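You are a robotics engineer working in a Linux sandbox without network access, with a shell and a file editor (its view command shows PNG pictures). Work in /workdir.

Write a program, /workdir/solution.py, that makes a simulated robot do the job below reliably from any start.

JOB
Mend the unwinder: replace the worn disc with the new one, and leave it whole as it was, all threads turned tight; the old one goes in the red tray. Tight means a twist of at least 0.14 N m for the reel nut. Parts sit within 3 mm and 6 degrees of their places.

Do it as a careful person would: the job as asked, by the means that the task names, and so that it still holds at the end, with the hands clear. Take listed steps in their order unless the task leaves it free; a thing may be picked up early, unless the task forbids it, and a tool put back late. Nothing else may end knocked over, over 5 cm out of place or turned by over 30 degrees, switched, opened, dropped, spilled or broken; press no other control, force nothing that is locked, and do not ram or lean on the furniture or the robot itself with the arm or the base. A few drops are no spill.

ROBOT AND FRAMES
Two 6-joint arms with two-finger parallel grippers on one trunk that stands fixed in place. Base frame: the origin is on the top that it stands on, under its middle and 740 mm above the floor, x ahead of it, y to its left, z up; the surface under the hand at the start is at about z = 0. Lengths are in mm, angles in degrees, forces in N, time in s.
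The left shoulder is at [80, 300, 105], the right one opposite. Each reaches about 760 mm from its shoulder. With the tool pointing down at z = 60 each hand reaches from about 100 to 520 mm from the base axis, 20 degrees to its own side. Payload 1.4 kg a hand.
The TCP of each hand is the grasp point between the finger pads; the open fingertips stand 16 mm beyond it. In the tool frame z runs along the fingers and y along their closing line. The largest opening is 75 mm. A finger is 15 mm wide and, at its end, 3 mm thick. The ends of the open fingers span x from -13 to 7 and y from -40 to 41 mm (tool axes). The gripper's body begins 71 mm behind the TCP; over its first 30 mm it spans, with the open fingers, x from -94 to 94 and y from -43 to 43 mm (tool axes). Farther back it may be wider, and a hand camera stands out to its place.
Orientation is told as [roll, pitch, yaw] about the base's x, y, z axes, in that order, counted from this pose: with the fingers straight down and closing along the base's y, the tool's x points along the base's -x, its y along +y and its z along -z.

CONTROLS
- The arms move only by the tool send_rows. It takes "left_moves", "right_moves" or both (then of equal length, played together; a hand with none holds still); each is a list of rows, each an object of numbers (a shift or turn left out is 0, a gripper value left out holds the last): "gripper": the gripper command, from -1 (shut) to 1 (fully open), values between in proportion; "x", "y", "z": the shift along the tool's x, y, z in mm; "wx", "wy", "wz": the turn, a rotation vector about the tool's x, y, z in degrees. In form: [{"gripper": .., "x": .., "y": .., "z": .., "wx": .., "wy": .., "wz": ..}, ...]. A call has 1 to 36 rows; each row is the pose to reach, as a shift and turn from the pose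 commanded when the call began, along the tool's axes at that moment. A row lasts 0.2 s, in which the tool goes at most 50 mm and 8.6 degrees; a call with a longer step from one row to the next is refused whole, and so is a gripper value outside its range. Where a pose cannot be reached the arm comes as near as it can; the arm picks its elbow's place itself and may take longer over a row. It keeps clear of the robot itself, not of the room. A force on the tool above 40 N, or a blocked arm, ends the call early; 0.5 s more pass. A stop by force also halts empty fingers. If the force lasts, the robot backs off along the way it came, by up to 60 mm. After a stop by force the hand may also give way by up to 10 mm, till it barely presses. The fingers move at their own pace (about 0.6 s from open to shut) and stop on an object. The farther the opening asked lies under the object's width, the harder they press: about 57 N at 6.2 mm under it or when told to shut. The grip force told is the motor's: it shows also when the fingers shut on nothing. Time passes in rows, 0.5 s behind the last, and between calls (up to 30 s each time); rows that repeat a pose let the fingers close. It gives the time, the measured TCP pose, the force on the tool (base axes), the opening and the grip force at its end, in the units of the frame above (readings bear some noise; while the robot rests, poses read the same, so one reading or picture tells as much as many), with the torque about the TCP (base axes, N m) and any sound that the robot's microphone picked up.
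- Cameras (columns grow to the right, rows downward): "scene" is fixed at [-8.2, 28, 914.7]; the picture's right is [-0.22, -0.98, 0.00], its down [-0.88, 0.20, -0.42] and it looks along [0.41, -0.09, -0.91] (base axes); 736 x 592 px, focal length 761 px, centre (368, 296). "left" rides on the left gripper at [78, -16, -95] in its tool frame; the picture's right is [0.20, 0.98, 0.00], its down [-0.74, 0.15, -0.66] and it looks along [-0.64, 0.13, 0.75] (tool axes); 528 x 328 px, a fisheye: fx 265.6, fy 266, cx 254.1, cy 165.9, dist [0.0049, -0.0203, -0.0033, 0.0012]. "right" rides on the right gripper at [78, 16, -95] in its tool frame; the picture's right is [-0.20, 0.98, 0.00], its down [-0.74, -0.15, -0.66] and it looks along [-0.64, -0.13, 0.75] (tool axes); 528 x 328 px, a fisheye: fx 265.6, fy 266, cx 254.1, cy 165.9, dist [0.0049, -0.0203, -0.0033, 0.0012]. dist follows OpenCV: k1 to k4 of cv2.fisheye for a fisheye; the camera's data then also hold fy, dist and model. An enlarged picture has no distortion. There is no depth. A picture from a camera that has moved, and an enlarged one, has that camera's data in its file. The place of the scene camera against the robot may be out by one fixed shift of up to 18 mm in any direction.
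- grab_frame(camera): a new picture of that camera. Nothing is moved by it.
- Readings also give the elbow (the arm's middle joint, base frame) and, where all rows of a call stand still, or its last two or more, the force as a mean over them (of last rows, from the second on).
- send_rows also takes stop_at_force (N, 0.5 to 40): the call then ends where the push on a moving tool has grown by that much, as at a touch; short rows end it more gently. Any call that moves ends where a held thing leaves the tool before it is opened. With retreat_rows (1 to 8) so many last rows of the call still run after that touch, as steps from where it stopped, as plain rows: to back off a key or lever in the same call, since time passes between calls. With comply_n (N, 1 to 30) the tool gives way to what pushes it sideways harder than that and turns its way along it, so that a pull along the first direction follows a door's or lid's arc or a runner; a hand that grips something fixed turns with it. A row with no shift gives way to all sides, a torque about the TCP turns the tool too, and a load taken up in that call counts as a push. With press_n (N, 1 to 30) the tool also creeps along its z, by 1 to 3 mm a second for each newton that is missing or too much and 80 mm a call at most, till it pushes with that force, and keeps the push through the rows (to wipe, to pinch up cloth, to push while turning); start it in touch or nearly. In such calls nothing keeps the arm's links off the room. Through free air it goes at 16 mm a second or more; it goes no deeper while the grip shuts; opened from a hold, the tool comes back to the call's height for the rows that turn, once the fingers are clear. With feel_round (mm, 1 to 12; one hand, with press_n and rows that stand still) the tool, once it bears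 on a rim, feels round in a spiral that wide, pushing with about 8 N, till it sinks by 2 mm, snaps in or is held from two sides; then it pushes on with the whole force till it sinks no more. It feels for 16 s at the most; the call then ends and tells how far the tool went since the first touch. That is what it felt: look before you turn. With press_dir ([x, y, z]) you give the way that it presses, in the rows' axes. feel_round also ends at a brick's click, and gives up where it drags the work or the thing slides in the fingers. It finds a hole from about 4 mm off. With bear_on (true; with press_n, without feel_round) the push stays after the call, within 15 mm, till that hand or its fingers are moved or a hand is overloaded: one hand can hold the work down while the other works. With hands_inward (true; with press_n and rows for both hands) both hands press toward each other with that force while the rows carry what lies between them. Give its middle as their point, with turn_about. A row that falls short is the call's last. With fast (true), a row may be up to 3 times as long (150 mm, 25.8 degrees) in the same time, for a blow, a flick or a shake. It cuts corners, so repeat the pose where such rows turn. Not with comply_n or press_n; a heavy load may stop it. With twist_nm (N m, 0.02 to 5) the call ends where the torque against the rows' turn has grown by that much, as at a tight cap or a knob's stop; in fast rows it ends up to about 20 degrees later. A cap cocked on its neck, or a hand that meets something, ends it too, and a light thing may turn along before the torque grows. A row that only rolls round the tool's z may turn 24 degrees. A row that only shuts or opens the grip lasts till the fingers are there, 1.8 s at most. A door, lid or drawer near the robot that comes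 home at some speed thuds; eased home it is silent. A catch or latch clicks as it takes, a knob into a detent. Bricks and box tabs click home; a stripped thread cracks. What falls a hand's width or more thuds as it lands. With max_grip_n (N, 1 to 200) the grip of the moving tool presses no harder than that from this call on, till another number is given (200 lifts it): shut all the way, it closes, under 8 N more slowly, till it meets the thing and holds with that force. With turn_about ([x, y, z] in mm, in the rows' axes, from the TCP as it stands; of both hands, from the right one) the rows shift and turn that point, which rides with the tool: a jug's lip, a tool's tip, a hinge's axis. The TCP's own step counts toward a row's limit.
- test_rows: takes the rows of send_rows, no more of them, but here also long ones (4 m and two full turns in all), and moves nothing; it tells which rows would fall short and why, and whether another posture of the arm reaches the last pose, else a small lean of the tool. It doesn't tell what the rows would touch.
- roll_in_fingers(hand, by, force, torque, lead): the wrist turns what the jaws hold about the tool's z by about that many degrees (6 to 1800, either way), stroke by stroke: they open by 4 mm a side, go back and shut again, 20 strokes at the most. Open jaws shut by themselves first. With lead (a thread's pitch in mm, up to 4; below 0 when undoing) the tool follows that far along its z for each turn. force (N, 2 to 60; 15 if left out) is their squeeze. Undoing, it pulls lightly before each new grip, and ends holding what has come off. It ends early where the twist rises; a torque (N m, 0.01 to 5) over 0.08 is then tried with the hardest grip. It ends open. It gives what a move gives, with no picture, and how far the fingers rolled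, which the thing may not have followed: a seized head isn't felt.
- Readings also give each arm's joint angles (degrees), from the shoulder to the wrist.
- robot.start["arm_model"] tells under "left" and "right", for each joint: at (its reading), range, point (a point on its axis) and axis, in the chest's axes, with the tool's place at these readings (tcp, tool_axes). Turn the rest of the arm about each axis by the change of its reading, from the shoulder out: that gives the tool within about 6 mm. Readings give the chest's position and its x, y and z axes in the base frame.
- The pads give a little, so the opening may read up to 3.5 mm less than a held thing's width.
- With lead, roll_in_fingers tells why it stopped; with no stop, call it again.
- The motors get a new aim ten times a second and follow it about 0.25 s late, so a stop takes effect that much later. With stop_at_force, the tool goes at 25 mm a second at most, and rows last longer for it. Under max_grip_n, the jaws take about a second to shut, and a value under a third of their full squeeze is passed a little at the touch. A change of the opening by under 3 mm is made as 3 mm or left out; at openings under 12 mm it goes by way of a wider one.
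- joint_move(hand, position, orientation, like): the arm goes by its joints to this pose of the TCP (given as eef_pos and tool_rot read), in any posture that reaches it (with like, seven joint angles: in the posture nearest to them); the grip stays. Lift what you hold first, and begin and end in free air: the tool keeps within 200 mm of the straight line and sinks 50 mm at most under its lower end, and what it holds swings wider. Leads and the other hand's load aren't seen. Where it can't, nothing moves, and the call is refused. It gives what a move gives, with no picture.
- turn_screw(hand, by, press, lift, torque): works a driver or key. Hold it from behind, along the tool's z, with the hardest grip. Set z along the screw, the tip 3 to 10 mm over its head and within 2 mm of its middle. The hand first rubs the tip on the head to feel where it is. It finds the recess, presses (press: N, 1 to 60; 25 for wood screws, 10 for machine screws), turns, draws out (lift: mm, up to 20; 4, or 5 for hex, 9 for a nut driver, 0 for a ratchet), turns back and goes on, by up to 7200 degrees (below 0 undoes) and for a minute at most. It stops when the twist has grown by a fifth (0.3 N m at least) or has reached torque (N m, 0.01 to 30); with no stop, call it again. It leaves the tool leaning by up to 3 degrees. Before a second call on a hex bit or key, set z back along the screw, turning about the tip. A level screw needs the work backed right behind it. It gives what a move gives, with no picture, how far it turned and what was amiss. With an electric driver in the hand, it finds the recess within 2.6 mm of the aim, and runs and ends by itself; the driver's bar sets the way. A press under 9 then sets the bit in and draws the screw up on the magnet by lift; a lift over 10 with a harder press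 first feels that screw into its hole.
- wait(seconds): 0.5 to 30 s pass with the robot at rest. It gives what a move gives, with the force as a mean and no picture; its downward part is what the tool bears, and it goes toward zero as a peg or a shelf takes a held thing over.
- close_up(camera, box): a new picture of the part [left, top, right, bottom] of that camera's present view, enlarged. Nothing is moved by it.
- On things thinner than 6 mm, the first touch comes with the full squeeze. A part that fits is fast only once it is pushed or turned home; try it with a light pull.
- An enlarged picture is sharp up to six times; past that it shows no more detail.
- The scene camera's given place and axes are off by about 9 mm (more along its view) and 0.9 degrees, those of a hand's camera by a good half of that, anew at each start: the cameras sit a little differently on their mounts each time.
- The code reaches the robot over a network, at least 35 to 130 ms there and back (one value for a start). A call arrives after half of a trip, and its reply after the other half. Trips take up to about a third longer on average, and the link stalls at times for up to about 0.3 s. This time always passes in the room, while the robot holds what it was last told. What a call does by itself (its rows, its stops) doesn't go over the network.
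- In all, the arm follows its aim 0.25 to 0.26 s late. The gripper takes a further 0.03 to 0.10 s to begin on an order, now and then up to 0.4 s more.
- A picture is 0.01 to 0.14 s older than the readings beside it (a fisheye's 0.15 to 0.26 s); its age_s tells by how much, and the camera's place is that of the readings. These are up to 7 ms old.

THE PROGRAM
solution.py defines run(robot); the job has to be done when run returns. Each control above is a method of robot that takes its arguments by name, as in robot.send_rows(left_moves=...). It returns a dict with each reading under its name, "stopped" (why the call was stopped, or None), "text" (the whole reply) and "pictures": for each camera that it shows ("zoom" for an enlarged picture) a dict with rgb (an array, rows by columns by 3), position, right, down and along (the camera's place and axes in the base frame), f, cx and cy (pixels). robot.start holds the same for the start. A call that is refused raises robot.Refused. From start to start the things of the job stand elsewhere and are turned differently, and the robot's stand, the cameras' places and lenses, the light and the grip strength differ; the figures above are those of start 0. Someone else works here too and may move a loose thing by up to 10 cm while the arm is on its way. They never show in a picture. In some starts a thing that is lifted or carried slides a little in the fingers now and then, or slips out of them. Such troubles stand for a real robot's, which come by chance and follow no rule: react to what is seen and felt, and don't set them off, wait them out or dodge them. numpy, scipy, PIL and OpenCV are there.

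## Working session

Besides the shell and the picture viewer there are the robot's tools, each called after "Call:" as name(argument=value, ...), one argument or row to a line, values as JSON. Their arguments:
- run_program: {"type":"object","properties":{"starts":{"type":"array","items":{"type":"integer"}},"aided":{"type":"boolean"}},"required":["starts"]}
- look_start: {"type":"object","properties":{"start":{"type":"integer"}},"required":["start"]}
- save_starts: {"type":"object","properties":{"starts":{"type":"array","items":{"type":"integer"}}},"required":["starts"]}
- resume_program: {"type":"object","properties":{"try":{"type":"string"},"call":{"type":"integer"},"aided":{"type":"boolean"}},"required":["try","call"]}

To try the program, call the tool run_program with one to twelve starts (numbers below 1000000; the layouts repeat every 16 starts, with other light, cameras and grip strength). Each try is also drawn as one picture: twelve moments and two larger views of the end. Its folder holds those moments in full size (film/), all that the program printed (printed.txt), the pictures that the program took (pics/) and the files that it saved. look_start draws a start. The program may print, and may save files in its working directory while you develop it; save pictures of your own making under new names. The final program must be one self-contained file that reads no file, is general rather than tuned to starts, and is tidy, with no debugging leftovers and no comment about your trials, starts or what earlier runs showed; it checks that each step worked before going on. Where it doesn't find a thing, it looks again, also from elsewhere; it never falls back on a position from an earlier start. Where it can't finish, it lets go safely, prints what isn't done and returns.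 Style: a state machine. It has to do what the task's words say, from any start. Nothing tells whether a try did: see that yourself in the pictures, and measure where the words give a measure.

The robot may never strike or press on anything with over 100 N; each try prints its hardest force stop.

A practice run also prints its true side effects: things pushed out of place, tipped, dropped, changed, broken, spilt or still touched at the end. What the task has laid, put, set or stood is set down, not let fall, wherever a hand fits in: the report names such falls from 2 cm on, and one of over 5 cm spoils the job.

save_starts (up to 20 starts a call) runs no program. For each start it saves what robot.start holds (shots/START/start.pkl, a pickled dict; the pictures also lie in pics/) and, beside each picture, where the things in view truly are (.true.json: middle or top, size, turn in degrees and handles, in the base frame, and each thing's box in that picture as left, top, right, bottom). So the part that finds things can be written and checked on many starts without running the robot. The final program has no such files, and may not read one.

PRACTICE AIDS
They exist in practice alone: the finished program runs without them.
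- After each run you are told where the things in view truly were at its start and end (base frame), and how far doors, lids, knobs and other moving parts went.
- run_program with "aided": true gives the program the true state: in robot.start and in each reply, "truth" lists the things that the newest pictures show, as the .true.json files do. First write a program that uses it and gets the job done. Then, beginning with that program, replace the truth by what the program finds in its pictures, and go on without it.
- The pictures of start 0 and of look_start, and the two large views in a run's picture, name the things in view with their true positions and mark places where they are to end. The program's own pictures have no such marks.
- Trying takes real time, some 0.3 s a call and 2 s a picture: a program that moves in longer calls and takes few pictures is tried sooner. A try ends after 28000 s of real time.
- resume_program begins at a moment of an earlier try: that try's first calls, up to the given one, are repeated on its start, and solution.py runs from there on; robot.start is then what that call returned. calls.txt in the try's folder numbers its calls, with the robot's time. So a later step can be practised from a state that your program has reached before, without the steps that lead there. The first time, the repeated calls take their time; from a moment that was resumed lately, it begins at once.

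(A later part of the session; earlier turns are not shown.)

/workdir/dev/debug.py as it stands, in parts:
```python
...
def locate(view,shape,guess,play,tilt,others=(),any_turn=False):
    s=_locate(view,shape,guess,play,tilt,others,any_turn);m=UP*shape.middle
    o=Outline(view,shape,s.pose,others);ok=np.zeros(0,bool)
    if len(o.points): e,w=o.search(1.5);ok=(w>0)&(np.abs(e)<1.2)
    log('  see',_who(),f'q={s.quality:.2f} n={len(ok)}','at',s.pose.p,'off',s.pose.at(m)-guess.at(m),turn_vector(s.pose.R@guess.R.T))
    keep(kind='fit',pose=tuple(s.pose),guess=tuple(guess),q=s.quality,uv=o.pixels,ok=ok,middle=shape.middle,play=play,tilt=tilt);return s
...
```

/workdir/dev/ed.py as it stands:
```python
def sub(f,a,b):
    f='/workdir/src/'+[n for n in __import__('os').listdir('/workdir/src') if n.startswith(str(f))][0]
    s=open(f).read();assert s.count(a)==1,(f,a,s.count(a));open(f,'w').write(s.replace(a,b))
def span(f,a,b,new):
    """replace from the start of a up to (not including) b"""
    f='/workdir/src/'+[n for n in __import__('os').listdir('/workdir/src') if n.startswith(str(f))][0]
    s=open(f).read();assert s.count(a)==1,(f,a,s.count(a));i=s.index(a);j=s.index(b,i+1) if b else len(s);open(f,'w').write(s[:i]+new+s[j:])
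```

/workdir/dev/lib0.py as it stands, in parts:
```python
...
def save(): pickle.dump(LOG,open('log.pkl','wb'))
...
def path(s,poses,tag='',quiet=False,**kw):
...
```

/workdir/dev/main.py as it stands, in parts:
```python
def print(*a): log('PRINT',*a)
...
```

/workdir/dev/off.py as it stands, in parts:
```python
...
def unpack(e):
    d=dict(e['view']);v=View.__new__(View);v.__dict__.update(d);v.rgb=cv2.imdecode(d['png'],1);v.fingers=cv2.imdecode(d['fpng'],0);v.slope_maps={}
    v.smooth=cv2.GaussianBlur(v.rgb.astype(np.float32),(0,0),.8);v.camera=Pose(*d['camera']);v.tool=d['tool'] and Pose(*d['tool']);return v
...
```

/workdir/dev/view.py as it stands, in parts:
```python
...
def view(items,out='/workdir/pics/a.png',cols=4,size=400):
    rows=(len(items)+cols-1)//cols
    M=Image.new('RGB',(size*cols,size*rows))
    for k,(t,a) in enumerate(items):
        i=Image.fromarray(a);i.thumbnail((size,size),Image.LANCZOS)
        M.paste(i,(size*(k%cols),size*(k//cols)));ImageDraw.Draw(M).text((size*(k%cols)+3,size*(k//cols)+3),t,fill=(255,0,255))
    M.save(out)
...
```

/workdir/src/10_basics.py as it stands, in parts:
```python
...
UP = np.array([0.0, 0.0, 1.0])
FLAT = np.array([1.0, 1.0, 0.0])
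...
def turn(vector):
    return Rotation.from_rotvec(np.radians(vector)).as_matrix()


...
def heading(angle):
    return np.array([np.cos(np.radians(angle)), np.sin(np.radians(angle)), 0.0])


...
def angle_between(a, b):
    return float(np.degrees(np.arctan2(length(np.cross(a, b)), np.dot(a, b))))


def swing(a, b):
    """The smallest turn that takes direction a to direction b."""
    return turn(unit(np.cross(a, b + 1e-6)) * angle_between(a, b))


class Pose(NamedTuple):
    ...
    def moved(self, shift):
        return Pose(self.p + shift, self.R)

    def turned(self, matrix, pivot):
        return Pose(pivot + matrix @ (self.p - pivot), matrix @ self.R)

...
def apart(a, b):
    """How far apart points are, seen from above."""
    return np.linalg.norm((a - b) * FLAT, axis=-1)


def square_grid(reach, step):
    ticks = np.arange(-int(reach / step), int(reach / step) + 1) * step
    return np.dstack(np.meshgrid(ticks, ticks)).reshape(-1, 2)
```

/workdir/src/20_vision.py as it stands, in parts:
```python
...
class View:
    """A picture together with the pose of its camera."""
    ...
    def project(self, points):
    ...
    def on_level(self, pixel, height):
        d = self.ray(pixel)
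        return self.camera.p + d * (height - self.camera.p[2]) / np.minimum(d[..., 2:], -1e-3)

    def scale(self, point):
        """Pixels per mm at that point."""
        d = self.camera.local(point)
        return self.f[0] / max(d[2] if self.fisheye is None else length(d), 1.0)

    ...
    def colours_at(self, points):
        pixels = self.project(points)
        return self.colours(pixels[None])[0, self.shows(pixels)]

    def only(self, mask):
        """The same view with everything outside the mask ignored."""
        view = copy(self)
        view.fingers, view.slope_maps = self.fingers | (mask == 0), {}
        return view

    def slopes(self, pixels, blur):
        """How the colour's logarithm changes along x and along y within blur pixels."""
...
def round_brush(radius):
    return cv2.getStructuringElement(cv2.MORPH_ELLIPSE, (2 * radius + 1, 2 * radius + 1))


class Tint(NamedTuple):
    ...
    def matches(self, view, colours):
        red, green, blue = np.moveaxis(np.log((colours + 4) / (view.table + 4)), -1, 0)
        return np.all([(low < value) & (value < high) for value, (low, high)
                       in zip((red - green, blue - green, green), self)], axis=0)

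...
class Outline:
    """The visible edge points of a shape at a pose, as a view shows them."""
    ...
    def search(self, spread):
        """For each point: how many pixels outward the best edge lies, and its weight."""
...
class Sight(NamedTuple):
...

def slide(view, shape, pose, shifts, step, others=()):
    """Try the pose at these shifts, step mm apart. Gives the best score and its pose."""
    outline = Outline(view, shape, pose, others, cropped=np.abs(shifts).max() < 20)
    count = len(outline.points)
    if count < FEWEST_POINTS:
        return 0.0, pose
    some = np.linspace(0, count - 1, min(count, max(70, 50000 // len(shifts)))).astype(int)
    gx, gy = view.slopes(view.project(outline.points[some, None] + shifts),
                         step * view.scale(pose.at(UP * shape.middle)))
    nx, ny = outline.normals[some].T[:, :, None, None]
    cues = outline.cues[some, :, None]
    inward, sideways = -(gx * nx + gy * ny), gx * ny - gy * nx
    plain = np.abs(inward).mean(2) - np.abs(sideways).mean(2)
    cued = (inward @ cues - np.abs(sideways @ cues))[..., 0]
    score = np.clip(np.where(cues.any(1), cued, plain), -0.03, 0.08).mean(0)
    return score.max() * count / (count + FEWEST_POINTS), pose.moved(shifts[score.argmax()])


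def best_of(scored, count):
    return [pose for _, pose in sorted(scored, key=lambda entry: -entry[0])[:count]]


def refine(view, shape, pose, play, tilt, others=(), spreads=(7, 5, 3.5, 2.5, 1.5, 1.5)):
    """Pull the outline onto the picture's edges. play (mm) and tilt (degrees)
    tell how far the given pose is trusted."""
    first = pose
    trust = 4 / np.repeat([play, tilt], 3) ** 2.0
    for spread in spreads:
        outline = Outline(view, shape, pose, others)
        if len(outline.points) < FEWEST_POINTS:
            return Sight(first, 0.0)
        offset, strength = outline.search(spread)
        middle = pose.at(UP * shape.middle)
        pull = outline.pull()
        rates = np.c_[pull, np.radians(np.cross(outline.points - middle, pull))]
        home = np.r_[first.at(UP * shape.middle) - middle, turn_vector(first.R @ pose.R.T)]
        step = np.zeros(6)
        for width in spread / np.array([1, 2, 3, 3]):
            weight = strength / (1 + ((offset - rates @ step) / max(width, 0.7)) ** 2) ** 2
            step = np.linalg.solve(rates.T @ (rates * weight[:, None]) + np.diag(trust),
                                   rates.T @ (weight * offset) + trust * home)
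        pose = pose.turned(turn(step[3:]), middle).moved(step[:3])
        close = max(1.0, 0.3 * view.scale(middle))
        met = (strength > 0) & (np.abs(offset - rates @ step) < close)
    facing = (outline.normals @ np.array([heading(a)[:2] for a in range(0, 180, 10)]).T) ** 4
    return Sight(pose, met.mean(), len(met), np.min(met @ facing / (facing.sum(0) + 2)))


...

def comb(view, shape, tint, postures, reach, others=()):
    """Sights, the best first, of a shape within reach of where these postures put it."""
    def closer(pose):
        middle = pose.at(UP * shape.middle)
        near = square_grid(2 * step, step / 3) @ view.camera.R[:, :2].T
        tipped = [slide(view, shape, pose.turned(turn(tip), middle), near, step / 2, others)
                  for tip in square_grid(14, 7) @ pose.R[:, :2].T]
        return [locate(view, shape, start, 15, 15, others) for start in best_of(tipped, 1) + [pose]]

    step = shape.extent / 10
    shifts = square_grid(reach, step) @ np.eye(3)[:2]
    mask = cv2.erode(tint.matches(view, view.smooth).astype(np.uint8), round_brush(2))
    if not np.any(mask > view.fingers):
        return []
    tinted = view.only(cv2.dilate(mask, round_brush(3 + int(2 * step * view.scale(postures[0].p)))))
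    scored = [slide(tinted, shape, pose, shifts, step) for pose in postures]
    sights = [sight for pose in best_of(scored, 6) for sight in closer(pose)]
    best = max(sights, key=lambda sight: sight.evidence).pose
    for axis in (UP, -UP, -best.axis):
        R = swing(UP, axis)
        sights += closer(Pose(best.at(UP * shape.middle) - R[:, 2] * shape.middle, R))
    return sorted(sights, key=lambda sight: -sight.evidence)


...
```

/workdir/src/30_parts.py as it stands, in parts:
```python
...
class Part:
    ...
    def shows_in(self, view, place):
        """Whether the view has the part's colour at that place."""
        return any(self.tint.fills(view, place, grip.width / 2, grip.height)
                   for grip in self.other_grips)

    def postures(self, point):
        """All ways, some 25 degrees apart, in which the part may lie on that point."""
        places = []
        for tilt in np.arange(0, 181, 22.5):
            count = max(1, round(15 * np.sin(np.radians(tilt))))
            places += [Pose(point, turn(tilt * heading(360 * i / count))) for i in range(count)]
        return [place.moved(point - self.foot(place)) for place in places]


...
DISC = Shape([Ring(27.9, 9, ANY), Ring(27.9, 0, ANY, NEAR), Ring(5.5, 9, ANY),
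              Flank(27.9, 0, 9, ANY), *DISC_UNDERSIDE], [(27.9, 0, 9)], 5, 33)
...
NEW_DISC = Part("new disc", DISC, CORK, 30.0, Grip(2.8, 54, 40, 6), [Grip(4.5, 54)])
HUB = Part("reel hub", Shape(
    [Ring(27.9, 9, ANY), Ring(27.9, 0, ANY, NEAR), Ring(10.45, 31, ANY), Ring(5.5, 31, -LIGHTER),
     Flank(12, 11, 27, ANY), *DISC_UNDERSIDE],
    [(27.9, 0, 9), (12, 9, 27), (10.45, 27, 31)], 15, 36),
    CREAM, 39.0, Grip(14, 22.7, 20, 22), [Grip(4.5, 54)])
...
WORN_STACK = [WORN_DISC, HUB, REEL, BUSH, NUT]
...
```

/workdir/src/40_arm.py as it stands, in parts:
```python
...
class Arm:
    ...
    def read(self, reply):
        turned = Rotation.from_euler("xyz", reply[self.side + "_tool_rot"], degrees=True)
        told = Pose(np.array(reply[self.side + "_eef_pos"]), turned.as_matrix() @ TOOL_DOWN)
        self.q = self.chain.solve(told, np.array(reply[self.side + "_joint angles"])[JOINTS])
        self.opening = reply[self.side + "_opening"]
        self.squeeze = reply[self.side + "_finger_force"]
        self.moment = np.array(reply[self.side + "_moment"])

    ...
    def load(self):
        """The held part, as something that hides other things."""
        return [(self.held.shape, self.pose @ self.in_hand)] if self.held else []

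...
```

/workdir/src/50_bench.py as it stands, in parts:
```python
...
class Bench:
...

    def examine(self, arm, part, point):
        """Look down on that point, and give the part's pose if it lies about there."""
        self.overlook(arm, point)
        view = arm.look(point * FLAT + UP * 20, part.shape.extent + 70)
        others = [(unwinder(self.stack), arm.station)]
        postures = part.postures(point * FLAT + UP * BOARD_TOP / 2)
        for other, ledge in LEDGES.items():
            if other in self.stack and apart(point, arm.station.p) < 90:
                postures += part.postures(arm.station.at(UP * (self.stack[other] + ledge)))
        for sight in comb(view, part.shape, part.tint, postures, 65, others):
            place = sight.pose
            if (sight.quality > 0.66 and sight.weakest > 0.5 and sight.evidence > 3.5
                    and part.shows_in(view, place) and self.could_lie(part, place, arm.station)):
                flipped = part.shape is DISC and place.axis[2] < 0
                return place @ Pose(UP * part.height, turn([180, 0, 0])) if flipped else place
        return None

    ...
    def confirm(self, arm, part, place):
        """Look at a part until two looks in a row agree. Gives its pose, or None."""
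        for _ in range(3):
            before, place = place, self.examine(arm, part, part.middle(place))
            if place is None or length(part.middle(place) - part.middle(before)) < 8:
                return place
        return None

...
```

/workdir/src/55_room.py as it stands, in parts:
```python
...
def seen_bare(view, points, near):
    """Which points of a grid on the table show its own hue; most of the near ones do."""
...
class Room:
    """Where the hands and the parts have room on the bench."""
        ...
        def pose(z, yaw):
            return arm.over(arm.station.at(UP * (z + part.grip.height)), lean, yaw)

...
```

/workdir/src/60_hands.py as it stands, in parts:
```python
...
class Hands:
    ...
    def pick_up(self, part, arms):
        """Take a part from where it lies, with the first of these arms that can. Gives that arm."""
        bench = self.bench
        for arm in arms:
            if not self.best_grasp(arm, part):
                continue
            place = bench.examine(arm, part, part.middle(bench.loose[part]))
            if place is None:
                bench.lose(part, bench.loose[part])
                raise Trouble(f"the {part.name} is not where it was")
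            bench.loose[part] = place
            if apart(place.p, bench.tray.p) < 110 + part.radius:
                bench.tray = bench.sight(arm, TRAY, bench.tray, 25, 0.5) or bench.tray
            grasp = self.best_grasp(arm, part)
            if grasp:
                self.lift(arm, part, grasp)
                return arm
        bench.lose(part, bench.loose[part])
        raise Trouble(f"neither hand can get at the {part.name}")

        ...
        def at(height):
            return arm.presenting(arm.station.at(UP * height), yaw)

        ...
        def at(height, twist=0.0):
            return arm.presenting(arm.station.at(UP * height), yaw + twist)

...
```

View /workdir/pics/a.png

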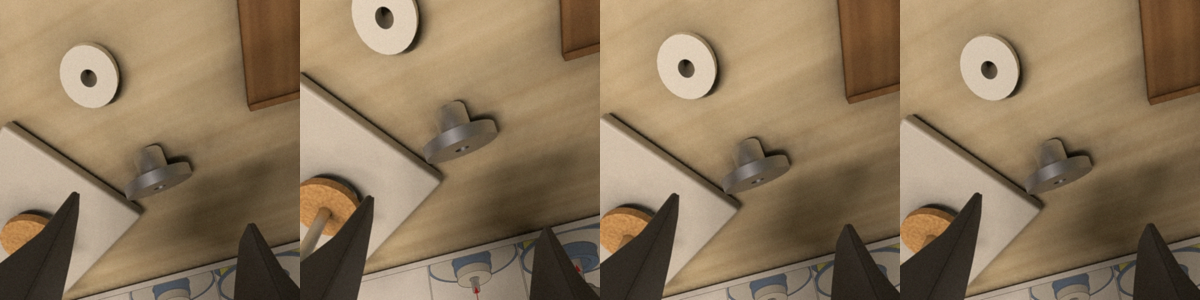

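```bash
cd /workdir && sed -n '/^class Tint/,/^class Sight/p' src/20_vision.py | grep -vE '^\s*$'; cat > dev/h106.py <<'E'
import glob,re,json,sys
from PIL import Image
exec(''.join(open(f).read() for f in sorted(glob.glob('/workdir/src/*.py'))))
np.set_printoptions(precision=1,suppress=True)
R='/workdir/runs/034_start106/pics/'
def V(n,table=None):
    d=json.load(open(R+n+'.json'));d['rgb']=np.array(Image.open(R+n+'.png').convert('RGB'));return View(d,table)
fs=sorted([f.split('/')[-1][:-4] for f in glob.glob(R+'*_left.png')],key=lambda f:int(f.split('_')[0]))[-3:]
foot=np.array([60,300,0.]);reach=apart(Room.POINTS,foot);cs=[]
for f in fs:
    v=V(f);cs.append(v.colours_at(Room.POINTS[seen_bare(v,Room.POINTS,reach<330)&(reach<400)]))
table=np.median(np.concatenate(cs),0)
def one(n):
    v=V(f'{n}_zoom',table);p=v.on_level(v.size/2,20)
    S=comb(v,HUB.shape,HUB.tint,HUB.postures(p*FLAT+UP*8),65)
    im=v.rgb.copy();m=HUB.tint.matches(v,v.smooth);im[m]=im[m]*[.7,.7,1]+[0,0,40];o=Outline(v,HUB.shape,S[0].pose);e,w=o.search(1.5)
    for u,k in zip(o.pixels,(w>0)&(abs(e)<1.2)): cv2.circle(im,tuple(u.astype(int)),1,(0,255,0) if k else (255,0,255),-1)
    c=(v.size/2).astype(int);im=cv2.resize(im[c[1]-90:c[1]+130,c[0]-100:c[0]+120],(300,300))
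    return n,[(round(s.quality,2),round(s.weakest,2),round(s.evidence,1),int(HUB.shows_in(v,s.pose)),round(angle_between(s.pose.axis,UP))) for s in S[:2]],im
if __name__=='__main__':
    from multiprocessing import Pool
    out=Pool(4).map(one,[1464,1468,1485,1489]);print(table)
    for o in out: print(o[0],[[float(x) for x in s] for s in o[1]])
    Image.fromarray(np.hstack([o[2] for o in out])).save('/workdir/pics/a.png')
E
python3 dev/h106.py
```

```text
class Tint(NamedTuple):
    """Bounds on how much redder, bluer and lighter than the table a thing looks, as logarithms."""
    red: tuple
    blue: tuple
    light: tuple = (-9.0, 9.0)
    def matches(self, view, colours):
        red, green, blue = np.moveaxis(np.log((colours + 4) / (view.table + 4)), -1, 0)
        return np.all([(low < value) & (value < high) for value, (low, high)
                       in zip((red - green, blue - green, green), self)], axis=0)
    def fills(self, view, pose, radius, z):
        """Whether the view shows this tint on most of a disc round the pose's z axis."""
        spots = [radius * share * heading(a) + z * UP
                 for share in (0.6, 0.85) for a in range(0, 360, 15)]
        alike = self.matches(view, view.colours_at(pose.at(spots)))
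        return alike.sum() > 0.6 * len(alike)
# Which way the logarithm of the colour changes from outside an edge to inside it.
ANY = np.zeros(3)
BLUER = np.array([-1.0, 0.0, 1.0])
REDDER = np.array([1.0, -1.0, 0.0])
LIGHTER = np.ones(3) / 3
NEAR, FAR, WHOLE, UNDER = 1, -1, 0, None
class Ring(NamedTuple):
    """A circular edge round the z axis; half tells which side of it counts,
    seen from above, or that it counts from below only."""
    radius: float
    z: float
    cue: np.ndarray
    half: int = WHOLE
    def raised(self, by):
        return self._replace(z=self.z + by)
    def samples(self, eye):
        a = np.linspace(0, 2 * np.pi, 30 + 6 * int(self.radius / 4 + 0.37), endpoint=False)
        out = np.c_[np.cos(a), np.sin(a), 0 * a]
        points = out * self.radius + UP * self.z
        if self.half is UNDER:
            keep = eye[2] < points[:, 2]
        else:
            keep = np.sum((eye - points) * out, 1) * self.half * (eye[2] - self.z) >= 0
        return points[keep], np.cross(UP, out[keep]), out[keep]
class Flank(NamedTuple):
    """The two outlines of a cylinder round the z axis."""
    radius: float
    low: float
    high: float
    cue: np.ndarray
    def raised(self, by):
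        return self._replace(low=self.low + by, high=self.high + by)
    def samples(self, eye):
        n = max(3, int((self.high - self.low) / 2.1))
        side = np.arccos(min(1.0, self.radius / max(np.hypot(eye[0], eye[1]), 1e-6)))
        a = np.repeat(np.arctan2(eye[1], eye[0]) + np.array([-side, side]), n)
        z = np.tile(self.low + (np.arange(n) + 0.5) * (self.high - self.low) / n, 2)
        out = np.c_[np.cos(a), np.sin(a), 0 * a]
        return out * self.radius + z[:, None] * UP, np.tile(UP, (2 * n, 1)), out
class Line(NamedTuple):
    """A level, straight edge whose outside faces away from the z axis."""
    start: tuple
    end: tuple
    cue: np.ndarray
    half: int = WHOLE
    def samples(self, eye):
        a, b = np.array(self.start, float), np.array(self.end, float)
        out = unit((a + b) * FLAT)
        n = 26 if (eye - a) @ out * self.half >= 0 else 0
        points = a + (b - a) * np.linspace(0.05, 0.95, n)[:, None]
        return points, np.tile(unit(b - a), (n, 1)), np.tile(out, (n, 1))
class Shape(NamedTuple):
    """What a thing looks like: its edges, the drums (radius, low, high) that hide
    what lies behind them, the height of its middle, how far it reaches from there,
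    and the turn after which it looks the same (0 if it is round)."""
    edges: list
    drums: list
    middle: float
    extent: float = 0.0
    period: float = 0.0
    def turns(self, pose, step=12.0):
        """The pose in all its turns that look different."""
        return [pose @ upright([0, 0, 0], yaw) for yaw in np.arange(0, max(self.period, 1), step)]
    def hides(self, points, eye, grow):
        d = eye - points
        dz = np.where(np.abs(d[:, 2]) < 1e-6, 1e-6, d[:, 2])
        nearest = -np.sum(points[:, :2] * d[:, :2], 1) / (np.sum(d[:, :2] ** 2, 1) + 1e-9)
        hidden = np.zeros(len(points), bool)
        for radius, low, high in self.drums:
            a, b = (low - grow - points[:, 2]) / dz, (high + grow - points[:, 2]) / dz
            enter, leave = np.maximum(np.minimum(a, b), 0), np.minimum(np.maximum(a, b), 1)
            t = np.clip(nearest, enter, np.maximum(enter, leave))
            off = np.linalg.norm(points[:, :2] + d[:, :2] * t[:, None], axis=1)
            hidden |= (leave > enter) & (off < radius + grow)
        return hidden
class Outline:
    """The visible edge points of a shape at a pose, as a view shows them."""
    def __init__(self, view, shape, pose, others=(), cropped=True):
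        eye = pose.local(view.camera.p)
        parts = [edge.samples(eye) for edge in shape.edges]
        local, along, out = (np.concatenate(column) for column in zip(*parts))
        edge = np.repeat(np.arange(len(parts)), [len(part[0]) for part in parts])
        points = pose.at(local)
        pixels = view.project(points)
        seen = ~shape.hides(local, eye, -0.25)
        for other, place in others:
            seen &= ~other.hides(place.local(points), place.local(view.camera.p), 1.0)
        if cropped:
            seen &= view.shows(pixels)
        self.view, self.edge = view, edge[seen]
        self.points, self.pixels = points[seen], pixels[seen]
        self.cues = np.array([e.cue for e in shape.edges])[self.edge]
        self.tangents = unit(view.project(pose.at(local + 0.1 * along))[seen] - self.pixels)
        normals = self.tangents[:, ::-1] * [1, -1]
        outward = view.project(pose.at(local + 0.1 * out))[seen] - self.pixels
        self.normals = normals * np.where(np.sum(normals * outward, 1) < 0, -1, 1)[:, None]
    def search(self, spread):
        """For each point: how many pixels outward the best edge lies, and its weight."""
        reach = int(2.5 * spread) + 4
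        steps = np.arange(-reach, reach + 1.0)
        line = self.pixels[:, None] + self.normals[:, None] * steps[:, None]
        profile = sum(self.view.colours(line + s * self.tangents[:, None])
                      for s in (-1.2, 0, 1.2)) / 3
        slope = np.linalg.norm(profile[:, 2:] - profile[:, :-2], axis=2)
        log = np.log(profile + 12)
        change = log[:, :-4] - log[:, 4:]
        contrast = np.where(self.cues.any(1)[:, None], np.sum(change * self.cues[:, None], 2),
                            np.linalg.norm(change, axis=2) / 1.7)
        before, here, after, steps = slope[:, :-2], slope[:, 1:-1], slope[:, 2:], steps[2:-2]
        peak = (here >= before) & (here > after) & (contrast > 0.04)
        score = peak * np.minimum(contrast, 0.4) * np.exp(-0.5 * (steps / spread) ** 2)
        best = np.arange(len(score)), score.argmax(1)
        found = score[best] > 0
        bend = np.minimum(before[best] - 2 * here[best] + after[best], -1e-6)
        offset = steps[best[1]] + found * 0.5 * (before[best] - after[best]) / bend
        return offset, found * np.minimum(contrast[best] / 0.15, 1)
    def pull(self):
        """How each point's pixel moves outward for a shift of the point."""
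        d = self.view.camera.local(self.points)
        rate = np.c_[self.normals, -np.sum(self.normals * d[:, :2], 1) / d[:, 2]]
        return (rate * self.view.f[0] / d[:, 2:]) @ self.view.camera.R.T
FEWEST_POINTS = 20
class Sight(NamedTuple):
[152.7 127.8  93.1]
1464 [[0.75, 0.02, 5.2, 1.0, 63.0], [0.74, 0.09, 5.0, 1.0, 63.0]]
1468 [[0.94, 0.8, 8.0, 1.0, 128.0], [0.68, 0.1, 4.2, 1.0, 63.0]]
1485 [[0.77, 0.07, 5.6, 1.0, 63.0], [0.7, 0.19, 4.5, 1.0, 119.0]]
1489 [[0.91, 0.78, 7.5, 1.0, 128.0], [0.68, 0.04, 4.2, 0.0, 63.0]]
```

View /workdir/pics/a.png

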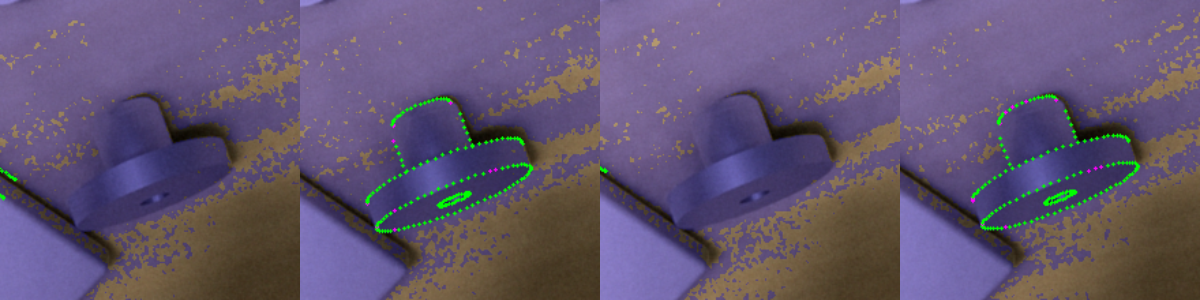

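```bash
cd /workdir && ls -t dev | tr '\n' ' '; nproc; cat dev/off.py | head -40; grep -l "comb\|examine" dev/*.py; for p in "reel hub" "centring bush" "reel nut" "reel \[" "new disc" "worn disc"; do echo "$p $(cat runs/0[123]*/log.txt 2>/dev/null | grep "EXAM . $p" | awk '/None/{n++} !/None/{y++} END{print y,n}')"; done
```

```text
h106.py opt1.py state.py t_pick.py sideroom.py opt.py tip.py tipset.pkl tipset.py main.py debug.py free.py drop.py t12.py t11.py t10.py t9.py moved.py lint.py tb.pkl t8.py t6.py t7.py comb.pkl t5.py ed.py rays.pkl t4.py e11.py e10.py t3.py t2.py t1.py pic.py s5.py stop.py s4.py off.py e9.py s3.py s2.py s1.py ba.py e8.py e7.py e6.py setup.py e5.py a4.py a3.py a2.py a1.py vis0.py e4.py view.py e3.py lib0.py e2.py e1.py kin0.py 2
"""offline helpers: loads src, reads run logs"""
import glob,pickle,re,sys,time,os
for _p in sorted(glob.glob('/workdir/src/*.py')): exec(compile(open(_p).read(),_p,'exec'))
np.set_printoptions(precision=2,suppress=True,linewidth=170)
from PIL import Image,ImageDraw
def load(run):
    out=[];f=open((run if run.startswith(('/','runs')) else '/workdir/runs/'+run)+'/log.pkl','rb')
    while True:
        try: e=pickle.load(f)
        except Exception: break
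        if e['kind']=='view': e['fits']=[];out.append(e)
        elif e['kind']=='fit' and out: out[-1]['fits'].append(e)
    return out
def unpack(e):
    d=dict(e['view']);v=View.__new__(View);v.__dict__.update(d);v.rgb=cv2.imdecode(d['png'],1);v.fingers=cv2.imdecode(d['fpng'],0);v.slope_maps={}
    v.smooth=cv2.GaussianBlur(v.rgb.astype(np.float32),(0,0),.8);v.camera=Pose(*d['camera']);v.tool=d['tool'] and Pose(*d['tool']);return v
def dots(im,uv,ok):
    for u,o in zip(uv,ok): cv2.circle(im,tuple(np.round(u*16).astype(int).tolist()),18,(0,255,0) if o else (255,0,255),-1,cv2.LINE_AA,4)
    return im
def overlay(v,shape,pose,others=(),im=None):
    o=Outline(v,shape,pose,others);im=v.rgb.copy() if im is None else im
    if not len(o.points): return im
    e,w=o.search(1.5);return dots(im,o.pixels,(w>0)&(np.abs(e)<1.2))
def sheet(items,cols=4,size=400,out='/workdir/pics/a.png'):
    rows=(len(items)+cols-1)//cols;M=Image.new('RGB',(size*min(cols,len(items)),size*rows))
    for k,(t,a) in enumerate(items):
        i=Image.fromarray(a);s=size/max(i.size);i=i.resize((int(i.width*s),int(i.height*s)),Image.LANCZOS)
        M.paste(i,(size*(k%cols),size*(k//cols)));ImageDraw.Draw(M).text((size*(k%cols)+3,size*(k//cols)+3),str(t),fill=(255,255,0),stroke_width=1,stroke_fill=(0,0,0))
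    M.save(out)
if __name__=='__main__':
    L=load(sys.argv[1])
    if len(sys.argv)==2: print(' | '.join(f"{e['call']} {e['side'][0]} {e['tag'][:22]}" for e in L))
    else:
        items=[]
        for e in L:
            if re.fullmatch(sys.argv[2],str(e['call'])) or (not sys.argv[2][0].isdigit() and re.search(sys.argv[2],e['tag'])):
                v=unpack(e);im=v.rgb.copy()
                if len(sys.argv)<6:
                    for f in e['fits']: dots(im,f['uv'],f['ok'])
                    cv2.drawContours(im,cv2.findContours(v.fingers,cv2.RETR_LIST,cv2.CHAIN_APPROX_SIMPLE)[0],-1,(0,200,255),1)
dev/debug.py
dev/h106.py
dev/main.py
dev/t6.py
dev/t7.py
reel hub 102 17
centring bush 129 35
reel nut 107 977
reel \[ 100 
new disc 88 328
worn disc 113 
```

```bash
cd /workdir && cat > dev/cset.py <<'E'
exec(open('/workdir/dev/ba.py').read())
import random;random.seed(1)
out=[]
for r in sorted(glob.glob('/workdir/runs/0[123]*')):
    if not os.path.exists(r+'/log.txt'): continue
    ex={}
    for l in open(r+'/log.txt'):
        m=re.match(r'\[(\d+) \S+ EXAM . ([a-z ]+) \[([^\]]*)\] -> (.*)',l)
        if m:
            res=None if 'None' in m[4] else [float(x) for x in re.findall(r'-?\d+\.?\d*',m[4])]
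            ex[int(m[1])]=(m[2],[float(x) for x in m[3].split()],res)
    if not any(v[2] and v[2][3]>20 for v in ex.values()) and '029_start85' not in r: continue
    for e in load(r):
        if e['call'] in ex and e['view'].get('table') is not None:
            n,pt,res=ex[e['call']]
            if (res and res[3]>20) or (not res and '029_start85' in r and e['call']<565): out.append(dict(run=r[-11:],call=e['call'],name=n,pt=pt,res=res,view=e['view']))
pickle.dump(out,open('/workdir/dev/cset.pkl','wb'))
from collections import Counter
print(Counter((o['name'],o['res'] and int(round(o['res'][3]/45)*45)) for o in out))
E
python3 dev/cset.py
cat > dev/ctest.py <<'E'
import os;os.environ['OMP_NUM_THREADS']='1'
__name__='x';exec(open('/workdir/dev/ba.py').read());exec(open('/workdir/dev/h106.py').read());cv2.setNumThreads(1)
def rounds(view, shape, tint, postures, reach, others=()):
    def closer(pose):
        middle = pose.at(UP * shape.middle)
        near = square_grid(2 * step, step / 3) @ view.camera.R[:, :2].T
        tipped = [slide(view, shape, pose.turned(turn(tip), middle), near, step / 2, others)
                  for tip in square_grid(14, 7) @ pose.R[:, :2].T]
        return [locate(view, shape, start, 15, 15, others) for start in best_of(tipped, 1) + [pose]]
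    step = shape.extent / 10
    shifts = square_grid(reach, step) @ np.eye(3)[:2]
    mask = cv2.erode(tint.matches(view, view.smooth).astype(np.uint8), round_brush(2))
    if not np.any(mask > view.fingers): return
    rim = int(step * view.scale(postures[0].p))
    mask = cv2.dilate(mask, round_brush(3 + 2 * rim))
    for yaw in (0, 11, 22):
        tinted = view.only(mask)
        scored = [slide(tinted, shape, pose.turned(turn(UP * yaw), pose.p), shifts, step) for pose in postures]
        sights = [sight for pose in best_of(scored, 6) for sight in closer(pose)]
        best = max(sights, key=lambda sight: sight.evidence).pose
        for axis in (UP, -UP, -best.axis):
            R = swing(UP, axis)
            sights += closer(Pose(best.at(UP * shape.middle) - R[:, 2] * shape.middle, R))
        yield sorted(sights, key=lambda sight: -sight.evidence)
        for sight in sights:
            if sight.weakest < 0.3:
                for pixel in Outline(view, shape, sight.pose).pixels.astype(int).tolist():
                    cv2.circle(mask, pixel, rim, 0, -1)
def good(v,part,s): return s.quality>.66 and s.weakest>.5 and s.evidence>3.5 and part.shows_in(v,s.pose)
P={p.name:p for p in WORN_STACK+[NEW_DISC]};D=pickle.load(open('/workdir/dev/cset.pkl','rb'))
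def pos(i):
    rng=np.random.default_rng(i if isinstance(i,int) else i[1])
    if isinstance(i,int): o=D[i];v=unpack(o);part=P[o['name']];mid=np.array(o['res'][:3]);tag=o['name']
    else: v=V(f'{i[0]}_zoom',table);part=HUB;mid=v.on_level(v.size/2,20);tag='106'
    pt=mid*FLAT+np.r_[rng.uniform(-40,40,2),8];y=turn(UP*rng.uniform(0,360))
    for k,S in enumerate(rounds(v,part.shape,part.tint,[p.turned(y,pt) for p in part.postures(pt)],65)):
        for s in S:
            if good(v,part,s) and apart(part.middle(s.pose),mid)<(10 if tag!='106' else 30): return tag,k
    return tag,9
E
cat > /tmp/r.py <<'E'
exec(open('/workdir/dev/ctest.py').read())
from collections import Counter
k=int(sys.argv[1]);t=time.time()
J=[(n,s) for n in (1464,1468,1477,1481,1485,1489) for s in (n,n+1000,n+2000)]+[i for i,o in enumerate(D) if o['res']]
R=[(j,pos(j)) for j in J[k::2]]
print(sorted(Counter(r for _,r in R).items()),[j for j,r in R if r[1]==9],round(time.time()-t))
E
(python3 /tmp/r.py 0 & python3 /tmp/r.py 1; wait)
```

```text
Counter({('reel nut', None): 63, ('centring bush', 90): 16, ('centring bush', 180): 11, ('centring bush', 45): 9, ('reel hub', 90): 8, ('reel nut', 90): 7, ('reel hub', 45): 6, ('reel nut', 180): 6, ('reel hub', 135): 5, ('new disc', 45): 4, ('worn disc', 45): 2})
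[(('106', 0), 3), (('106', 9), 6), (('centring bush', 0), 12), (('centring bush', 9), 5), (('new disc', 0), 2), (('reel hub', 0), 5), (('reel hub', 9), 5), (('reel nut', 0), 5), (('reel nut', 9), 2), (('worn disc', 0), 1)] [(1464, 2464), (1468, 3468), (1477, 2477), (1481, 3481), (1485, 2485), (1489, 3489), 5, 7, 9, 11, 13, 19, 21, 23, 25, 27, 61, 67] 406
[(('106', 0), 2), (('106', 9), 7), (('centring bush', 0), 14), (('centring bush', 9), 5), (('new disc', 0), 2), (('reel hub', 0), 4), (('reel hub', 9), 5), (('reel nut', 0), 4), (('reel nut', 1), 1), (('reel nut', 9), 1), (('worn disc', 0), 1)] [(1464, 1464), (1464, 3464), (1468, 2468), (1477, 3477), (1481, 2481), (1485, 1485), (1485, 3485), 4, 6, 8, 10, 12, 18, 20, 22, 24, 26, 68] 414
```

```bash
cd /workdir && cat > /tmp/d.py <<'E'
exec(open('/workdir/dev/ctest.py').read())
print({(D[i]['run'],D[i]['name'][-4:]) for i in list(range(4,14))+list(range(18,28))},[(D[i]['run'],D[i]['call'],D[i]['res']) for i in (61,67,68)])
v=V('1489_zoom',table);p=v.on_level(v.size/2,20);T=comb(v,HUB.shape,HUB.tint,HUB.postures(p*FLAT+UP*8),65)[0].pose;m=HUB.middle(T);print(m,HUB.foot(T))
step=3.6;sh=square_grid(65,step)@np.eye(3)[:2];near=square_grid(21,step)@np.eye(3)[:2]
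print('true',slide(v,HUB.shape,T,near,step)[0])
for yaw in (0,11,22):
  Ps=[q.turned(turn(UP*yaw),m) for q in HUB.postures(m*FLAT+UP*8)]
  A=sorted([(round(slide(v,HUB.shape,q,sh,step)[0]*1000)) for q in Ps])[::-1]
  B=sorted([(round(slide(v,HUB.shape,q,near,step)[0]*1000),round(angle_between(q.axis,T.axis))) for q in Ps])[::-1]
  print(A[:30:2],B[:8],min(B,key=lambda b:b[1]))
E
python3 /tmp/d.py
```

```text
{('020_start39', ' hub'), ('020_start31', 'bush')} [('029_start77', 270, [251.3, -72.6, 82.7, 179.0, -139.0]), ('029_start85', 299, [303.8, -132.6, 83.2, 179.0, -134.0]), ('029_start85', 303, [304.6, -131.7, 84.6, 179.0, -152.0])]
[307.4 140.3  20.5] [307.4 140.3   2.1]
true 0.03464498988831956
[49, 43, 40, 39, 37, 37, 36, 35, 34, 33, 33, 32, 32, 32, 32] [(40, 9), (37, 34), (36, 119), (36, 97), (36, 76), (36, 57), (36, 34), (35, 144)] (40, 9)
[53, 40, 39, 39, 37, 37, 35, 35, 35, 34, 33, 32, 32, 31, 31] [(50, 68), (40, 8), (38, 95), (37, 152), (37, 120), (37, 96), (35, 133), (35, 116)] (40, 8)
[46, 43, 41, 38, 37, 36, 36, 36, 34, 34, 33, 32, 32, 32, 31] [(38, 93), (38, 60), (38, 30), (37, 16), (36, 141), (36, 97), (35, 159), (35, 119)] (34, 13)
```

```bash
cd /workdir && cat > /tmp/d.py <<'E'
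exec(open('/workdir/dev/ctest.py').read())
for part in WORN_STACK:
    t=np.arange(0,181,2.);h=np.array([(lambda q:part.middle(q)[2]-part.foot(q)[2])(Pose(np.zeros(3),turn([a,0,0]))) for a in t])
    print(part.name,t[1:-1][(h[1:-1]<h[:-2])&(h[1:-1]<h[2:])],t[1:-1][np.diff(h,2)>.05])
v=V('1489_zoom',table);p=v.on_level(v.size/2,20);T=comb(v,HUB.shape,HUB.tint,HUB.postures(p*FLAT+UP*8),65)[0].pose
for n in (1464,1468,1485):
  v=V(f'{n}_zoom',table);m=v.on_level(v.size/2,20)
  for step in (3.6,2.4,1.8):
    t=time.time();sh=square_grid(65,step)@np.eye(3)[:2];pt=m*FLAT+[20,-20,8]
    Ps=[Pose(pt,turn(130*heading(a+3))) for a in range(0,360,10)]+[Pose(pt,turn(90*heading(a+3))) for a in range(0,360,10)];Ps=[q.moved(pt-HUB.foot(q)) for q in Ps]
    S=sorted([slide(v,HUB.shape,q,sh,step) for q in Ps],key=lambda e:-e[0])
    print(n,step,[(round(s*1000),round(angle_between(q.axis,T.axis)),round(apart(HUB.middle(q),m))) for s,q in S[:6]],round(time.time()-t,1))
E
python3 /tmp/d.py
```

```text
worn disc [90.] [90.]
reel hub [130.] [ 90. 128. 130.]
reel [90.] [ 88.  90. 156. 158.]
centring bush [46. 90.] [46. 48. 90.]
reel nut [54. 90.] [54. 56. 90.]
1464 3.6 [(59, 118, 90), (50, 125, 94), (45, 44, 43), (43, 101, 20), (43, 51, 69), (40, 36, 59)] 1.0
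1464 2.4 [(53, 118, 91), (44, 125, 90), (44, 44, 46), (42, 51, 30), (38, 58, 28), (37, 101, 22)] 2.3
1464 1.8 [(50, 118, 92), (42, 51, 29), (40, 125, 97), (40, 44, 66), (37, 101, 21), (37, 58, 25)] 3.9
1468 3.6 [(60, 118, 90), (51, 125, 94), (45, 44, 48), (42, 101, 20), (42, 51, 69), (40, 58, 25)] 1.0
1468 2.4 [(53, 118, 91), (44, 125, 90), (44, 44, 65), (43, 51, 30), (38, 58, 28), (37, 101, 22)] 2.5
1468 1.8 [(49, 118, 97), (41, 51, 40), (40, 44, 43), (40, 125, 97), (36, 58, 28), (34, 102, 22)] 3.3
1485 3.6 [(59, 118, 91), (48, 125, 91), (42, 51, 69), (42, 44, 64), (39, 58, 64), (39, 36, 46)] 0.9
1485 2.4 [(54, 118, 89), (43, 125, 88), (42, 51, 30), (41, 44, 46), (39, 36, 45), (38, 58, 36)] 1.9
1485 1.8 [(50, 118, 99), (42, 51, 29), (40, 125, 99), (38, 44, 37), (36, 36, 44), (35, 3, 7)] 4.0
```

```bash
cd /workdir && cat > /tmp/d.py <<'E'
exec(open('/workdir/dev/ctest.py').read())
def slide2(view, shape, pose, shifts, step):
    outline = Outline(view, shape, pose, (), cropped=False);count = len(outline.points)
    some = np.linspace(0, count - 1, min(count, 70)).astype(int)
    gx, gy = view.slopes(view.project(outline.points[some, None] + shifts), step * view.scale(pose.at(UP * shape.middle)))
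    nx, ny = outline.normals[some].T[:, :, None, None];cues = outline.cues[some, :, None]
    inward, sideways = -(gx * nx + gy * ny), gx * ny - gy * nx
    plain = np.abs(inward).mean(2) - np.abs(sideways).mean(2);cued = (inward @ cues - np.abs(sideways @ cues))[..., 0]
    raw=np.where(cues.any(1), cued, plain);f=(outline.normals[some] @ np.array([heading(a)[:2] for a in range(0, 180, 10)]).T) ** 4;out={}
    for c in (.08,.04):
        s=np.clip(raw,-c*3/8,c);g=s.T@f/(f.sum(0)+2)
        for k,x in (('mean',s.mean(0)),('min',g.min(1)),('mix',g.min(1)+s.mean(0))):
            out[k,c]=(x.max()*count/(count+20),pose.moved(shifts[x.argmax()]))
    return out
v=V('1489_zoom',table);p=v.on_level(v.size/2,20);T=comb(v,HUB.shape,HUB.tint,HUB.postures(p*FLAT+UP*8),65)[0].pose
C=[(V(f'{n}_zoom',table),HUB,None,T.axis) for n in (1464,1468,1477,1481,1485,1489)]
C+=[(unpack(o),P[o['name']],np.array(o['res'][:3]),turn(o['res'][3]*heading(o['res'][4]+90))[:,2]) for o in [o for o in D if o['res'] and o['res'][2]<45 and o['run'][:3]!='020'][::2]]
print([c[1].name[-3:] for c in C]) if sys.argv[1]=='10' else 0
R={};rng=np.random.default_rng(0)
for v,part,m,ax in C:
    m=v.on_level(v.size/2,20) if m is None else m;step=part.shape.extent/int(sys.argv[1]);sh=square_grid(65,step)@np.eye(3)[:2];pt=m*FLAT+np.r_[rng.uniform(-40,40,2),8];y=turn(UP*rng.uniform(0,360))
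    mask = cv2.erode(part.tint.matches(v, v.smooth).astype(np.uint8), round_brush(2));tv=v.only(cv2.dilate(mask, round_brush(3 + int(2 * step * v.scale(pt)))))
    S=[slide2(tv,part.shape,q.turned(y,pt),sh,step) for q in part.postures(pt)]
    for k in S[0]:
        B=best_of([s[k] for s in S],99)
        R.setdefault(k,[]).append(next((i for i,q in enumerate(B) if apart(part.middle(q),m)<15 and (angle_between(q.axis,ax)<25 or part.shape is DISC and angle_between(-q.axis,ax)<25)),99))
for k in R: print(sys.argv[1],k,*R[k])
E
(python3 /tmp/d.py 10 > /tmp/o1 & python3 /tmp/d.py 14 >/tmp/o2; wait; cat /tmp/o1 /tmp/o2)
```

```text
['hub', 'hub', 'hub', 'hub', 'hub', 'hub', 'ush', 'isc', 'ush', 'ush', 'ush', 'ush', 'ush', 'hub', 'hub', 'ush', 'ush', 'ush', 'hub', 'hub', 'ush', 'nut', 'nut', 'nut', 'nut']
10 ('mean', 0.08) 6 2 9 99 25 16 1 0 0 0 0 99 0 1 0 0 1 0 0 0 6 0 1 0 0
10 ('min', 0.08) 1 7 37 99 1 2 0 0 1 1 0 75 0 1 0 0 3 1 0 0 6 0 2 0 0
10 ('mix', 0.08) 3 6 17 99 7 8 0 0 0 0 0 75 0 0 0 0 2 1 0 0 2 0 1 0 0
10 ('mean', 0.04) 9 4 14 33 31 9 1 0 0 0 0 99 0 0 0 0 0 0 0 0 5 0 2 0 0
10 ('min', 0.04) 3 4 41 16 7 1 1 0 99 0 0 99 0 0 0 0 3 0 0 0 7 0 2 0 0
10 ('mix', 0.04) 6 4 22 17 12 3 1 0 99 0 0 99 0 0 0 0 1 0 0 0 4 0 2 0 0
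14 ('mean', 0.08) 5 2 16 99 28 11 0 0 99 99 99 99 0 0 0 0 1 0 0 0 2 0 1 0 0
14 ('min', 0.08) 3 3 21 7 10 2 0 0 51 29 31 99 0 0 0 0 3 0 0 0 1 0 1 0 0
14 ('mix', 0.08) 2 4 19 14 11 8 0 0 57 35 99 99 0 0 0 0 1 0 0 0 1 0 1 0 0
14 ('mean', 0.04) 6 3 11 99 11 10 0 0 99 53 99 0 0 0 0 0 1 0 0 0 3 0 2 0 0
14 ('min', 0.04) 10 2 30 12 1 2 0 0 39 44 34 99 0 0 1 0 3 0 0 0 8 0 2 0 0
14 ('mix', 0.04) 2 2 14 14 1 3 0 0 51 45 99 0 0 0 1 0 3 0 0 0 5 0 2 0 0
```

```bash
cd /workdir && python3 - <<'E'
s=open('/tmp/d.py').read()
s=s.replace("for q in part.postures(pt)]","for q in postures(part,pt,float(sys.argv[2]))]").replace("for c in (.08,.04)","for c in (.08,)")
s=s.replace("v=V('1489","""def postures(self,point,d):
    places=[]
    for tilt in np.arange(0,181,d):
        count=max(1,round(340/d*np.sin(np.radians(tilt))));places+=[Pose(point,turn(tilt*heading(360*i/count))) for i in range(count)]
    return [place.moved(point-self.foot(place)) for place in places]
v=V('1489""",1)
s=s.replace("B=best_of([s[k] for s in S],99)","""B=[]
        for q in best_of([s[k] for s in S],150):
            if all(apart(part.middle(q),part.middle(b))>12 or q.axis@b.axis<.9 for b in B): B.append(q)""").replace("print([c[1].name[-3:] for c in C]) if sys.argv[1]=='10' else 0","").replace("print(sys.argv[1],","print(sys.argv[1:],")
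open('/tmp/d2.py','w').write(s)
E
(python3 /tmp/d2.py 10 15 > /tmp/o1 & python3 /tmp/d2.py 10 22.5 >/tmp/o2;python3 /tmp/d2.py 14 15 >>/tmp/o2; wait; cat /tmp/o1 /tmp/o2)
```

```text
['10', '15'] ('mean', 0.08) 6 2 3 32 10 4 1 1 3 1 0 99 0 1 0 0 3 0 0 0 3 0 0 0 1
['10', '15'] ('min', 0.08) 2 4 3 12 1 1 0 0 1 0 0 99 0 0 0 0 1 0 0 0 4 0 0 0 2
['10', '15'] ('mix', 0.08) 3 5 2 23 4 3 0 0 1 0 0 99 0 1 0 0 1 0 0 0 3 0 0 0 2
['10', '22.5'] ('mean', 0.08) 6 2 13 99 16 14 1 0 0 0 0 99 0 1 0 0 1 0 0 0 5 0 1 0 0
['10', '22.5'] ('min', 0.08) 1 4 21 99 1 2 0 0 1 1 0 99 0 8 0 0 1 1 0 0 6 0 2 0 0
['10', '22.5'] ('mix', 0.08) 3 6 10 99 6 7 0 0 0 0 0 99 0 0 0 0 1 1 0 0 2 0 1 0 0
['14', '15'] ('mean', 0.08) 12 2 10 32 22 1 0 0 99 99 99 99 0 0 0 0 0 0 0 0 3 0 0 0 0
['14', '15'] ('min', 0.08) 1 2 3 8 1 2 0 0 99 99 28 99 0 0 0 0 1 0 0 0 4 0 0 0 1
['14', '15'] ('mix', 0.08) 5 2 9 18 4 3 0 0 99 99 99 99 0 0 0 0 1 0 0 0 3 0 0 0 0
```

```bash
cd /workdir && cp -r src src_bak_034 && python3 - <<'E'
exec(open('dev/ed.py').read())
sub(20,'''def slide(view, shape, pose, shifts, step, others=()):
    """Try the pose at these shifts, step mm apart. Gives the best score and its pose."""
''','''def worst_direction(normals, scores):
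    """The mean score of an outline's points, for the direction of edge that fares worst."""
    facing = (normals @ np.array([heading(a)[:2] for a in range(0, 180, 10)]).T) ** 4
    return np.min(scores.T @ facing / (facing.sum(0) + 2), axis=-1)


def slide(view, shape, pose, shifts, step, others=(), all_round=False):
    """Try the pose at these shifts, step mm apart. Gives the best score and its pose.
    all_round keeps one long straight edge from passing for the shape."""
''')
sub(20,'''    score = np.clip(np.where(cues.any(1), cued, plain), -0.03, 0.08).mean(0)
''','''    scores = np.clip(np.where(cues.any(1), cued, plain), -0.03, 0.08)
    score = worst_direction(outline.normals[some], scores) if all_round else scores.mean(0)
''')
sub(20,'''    facing = (outline.normals @ np.array([heading(a)[:2] for a in range(0, 180, 10)]).T) ** 4
    return Sight(pose, met.mean(), len(met), np.min(met @ facing / (facing.sum(0) + 2)))
''','''    return Sight(pose, met.mean(), len(met), worst_direction(outline.normals, met))
''')
sub(20,'''def comb(view, shape, tint, postures, reach, others=()):
    """Sights, the best first, of a shape within reach of where these postures put it."""
''','''def comb(view, shape, tint, postures, reach, others=(), expected=None):
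    """Sights, the best first, of a shape that lies as expected or within reach of where
    these postures put it."""
''')
sub(20,'''    scored = [slide(tinted, shape, pose, shifts, step) for pose in postures]
    sights = [sight for pose in best_of(scored, 6) for sight in closer(pose)]
''','''    scored = [slide(tinted, shape, pose, shifts, step, all_round=True) for pose in postures]
    likely = [expected] if expected else []
    for pose in best_of(scored, 60):
        if all(apart(pose.p, other.p) > 12 or pose.axis @ other.axis < 0.9 for other in likely):
            likely.append(pose)
    sights = [sight for pose in likely[:10] for sight in closer(pose)]
''')
sub(30,'some 25 degrees apart','some 15 degrees apart')
sub(30,'np.arange(0, 181, 22.5)','range(0, 181, 15)')
sub(30,'round(15 * np.sin','round(23 * np.sin')
sub(50,'def examine(self, arm, part, point):','def examine(self, arm, part, point, expected=None):')
sub(50,'postures, 65, others):','postures, 65, others, expected):')
sub(50,'self.examine(arm, part, part.middle(place))','self.examine(arm, part, part.middle(place), place)')
sub(60,'bench.examine(arm, part, part.middle(bench.loose[part]))','bench.examine(arm, part, part.middle(bench.loose[part]), bench.loose[part])')
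E
python3 dev/lint.py
cat > dev/cset2.py <<'E'
exec(open('/workdir/dev/cset.py').read().replace("runs/0[123]*","runs/02[89]*").replace("if not any(v[2] and v[2][3]>20 for v in ex.values()) and '029_start85' not in r: continue","").replace("(res and res[3]>20) or (not res and '029_start85' in r and e['call']<565)","res and res[3]<=20 and random.random()<.45").replace('cset.pkl','cset2.pkl'))
E
python3 dev/cset2.py
cat > /tmp/r.py <<'E'
exec(open('/workdir/dev/ctest.py').read())
from collections import Counter
D=[o for o in D if o['run'][:3]!='020']+pickle.load(open('/workdir/dev/cset2.pkl','rb'))
def pos(i):
    rng=np.random.default_rng(i if isinstance(i,int) else i[1])
    if isinstance(i,int): o=D[i];v=unpack(o);part=P[o['name']];mid=np.array(o['res'][:3]);tag=o['name'];tl=o['res'][3]
    else: v=V(f'{i[0]}_zoom',table);part=HUB;mid=v.on_level(v.size/2,20);tag='106';tl=128
    pt=mid*FLAT+np.r_[rng.uniform(-40,40,2),8 if mid[2]<60 else 78];y=turn(UP*rng.uniform(0,360))
    for s in comb(v,part.shape,part.tint,[p.turned(y,pt) for p in part.postures(pt)],65):
        if good(v,part,s) and -14<part.foot(s.pose)[2]<(40 if mid[2]<60 else 110):
            t=angle_between(s.pose.axis,UP);t=min(t,180-t) if part.shape is DISC else t
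            return tag,'far' if apart(part.middle(s.pose),mid)>(10 if tag!='106' else 30) else 'ok' if abs(t-tl)<8 else 'tilt'
    return tag,'none'
k=int(sys.argv[1]);t=time.time()
J=[(n,s) for n in (1464,1468,1477,1481,1485,1489) for s in (n,n+1000,n+2000)]+[i for i,o in enumerate(D) if o['res']]
R=[(j,pos(j)) for j in J[k::2]]
print(*[f'{a}/{b}:{n}' for (a,b),n in sorted(Counter(r for _,r in R).items())],[(j,r[1],D[j]['run'],D[j]['call'],D[j]['res'][3]) for j,r in R if r[1]!='ok' and isinstance(j,int)],round(time.time()-t))
E
(python3 /tmp/r.py 0 >/tmp/o1 & python3 /tmp/r.py 1 >/tmp/o2; wait; cat /tmp/o1 /tmp/o2)
```

```text
Counter({('worn disc', 0): 20, ('centring bush', 0): 12, ('reel nut', 0): 12, ('reel', 0): 9, ('reel hub', 0): 8, ('new disc', 0): 6})
Still running in the background as job /tmp/bash_jobs.1000/f8713de0994b (pid 12137).
```

```bash
cat /tmp/o1 /tmp/o2
```

```text
106/none:5 106/ok:4 centring bush/ok:17 new disc/ok:3 reel/ok:7 reel hub/ok:5 reel nut/ok:10 worn disc/ok:15 [] 568
106/none:7 106/ok:2 centring bush/ok:17 new disc/ok:3 reel/ok:2 reel hub/ok:12 reel nut/ok:15 worn disc/ok:7 [] 592
```

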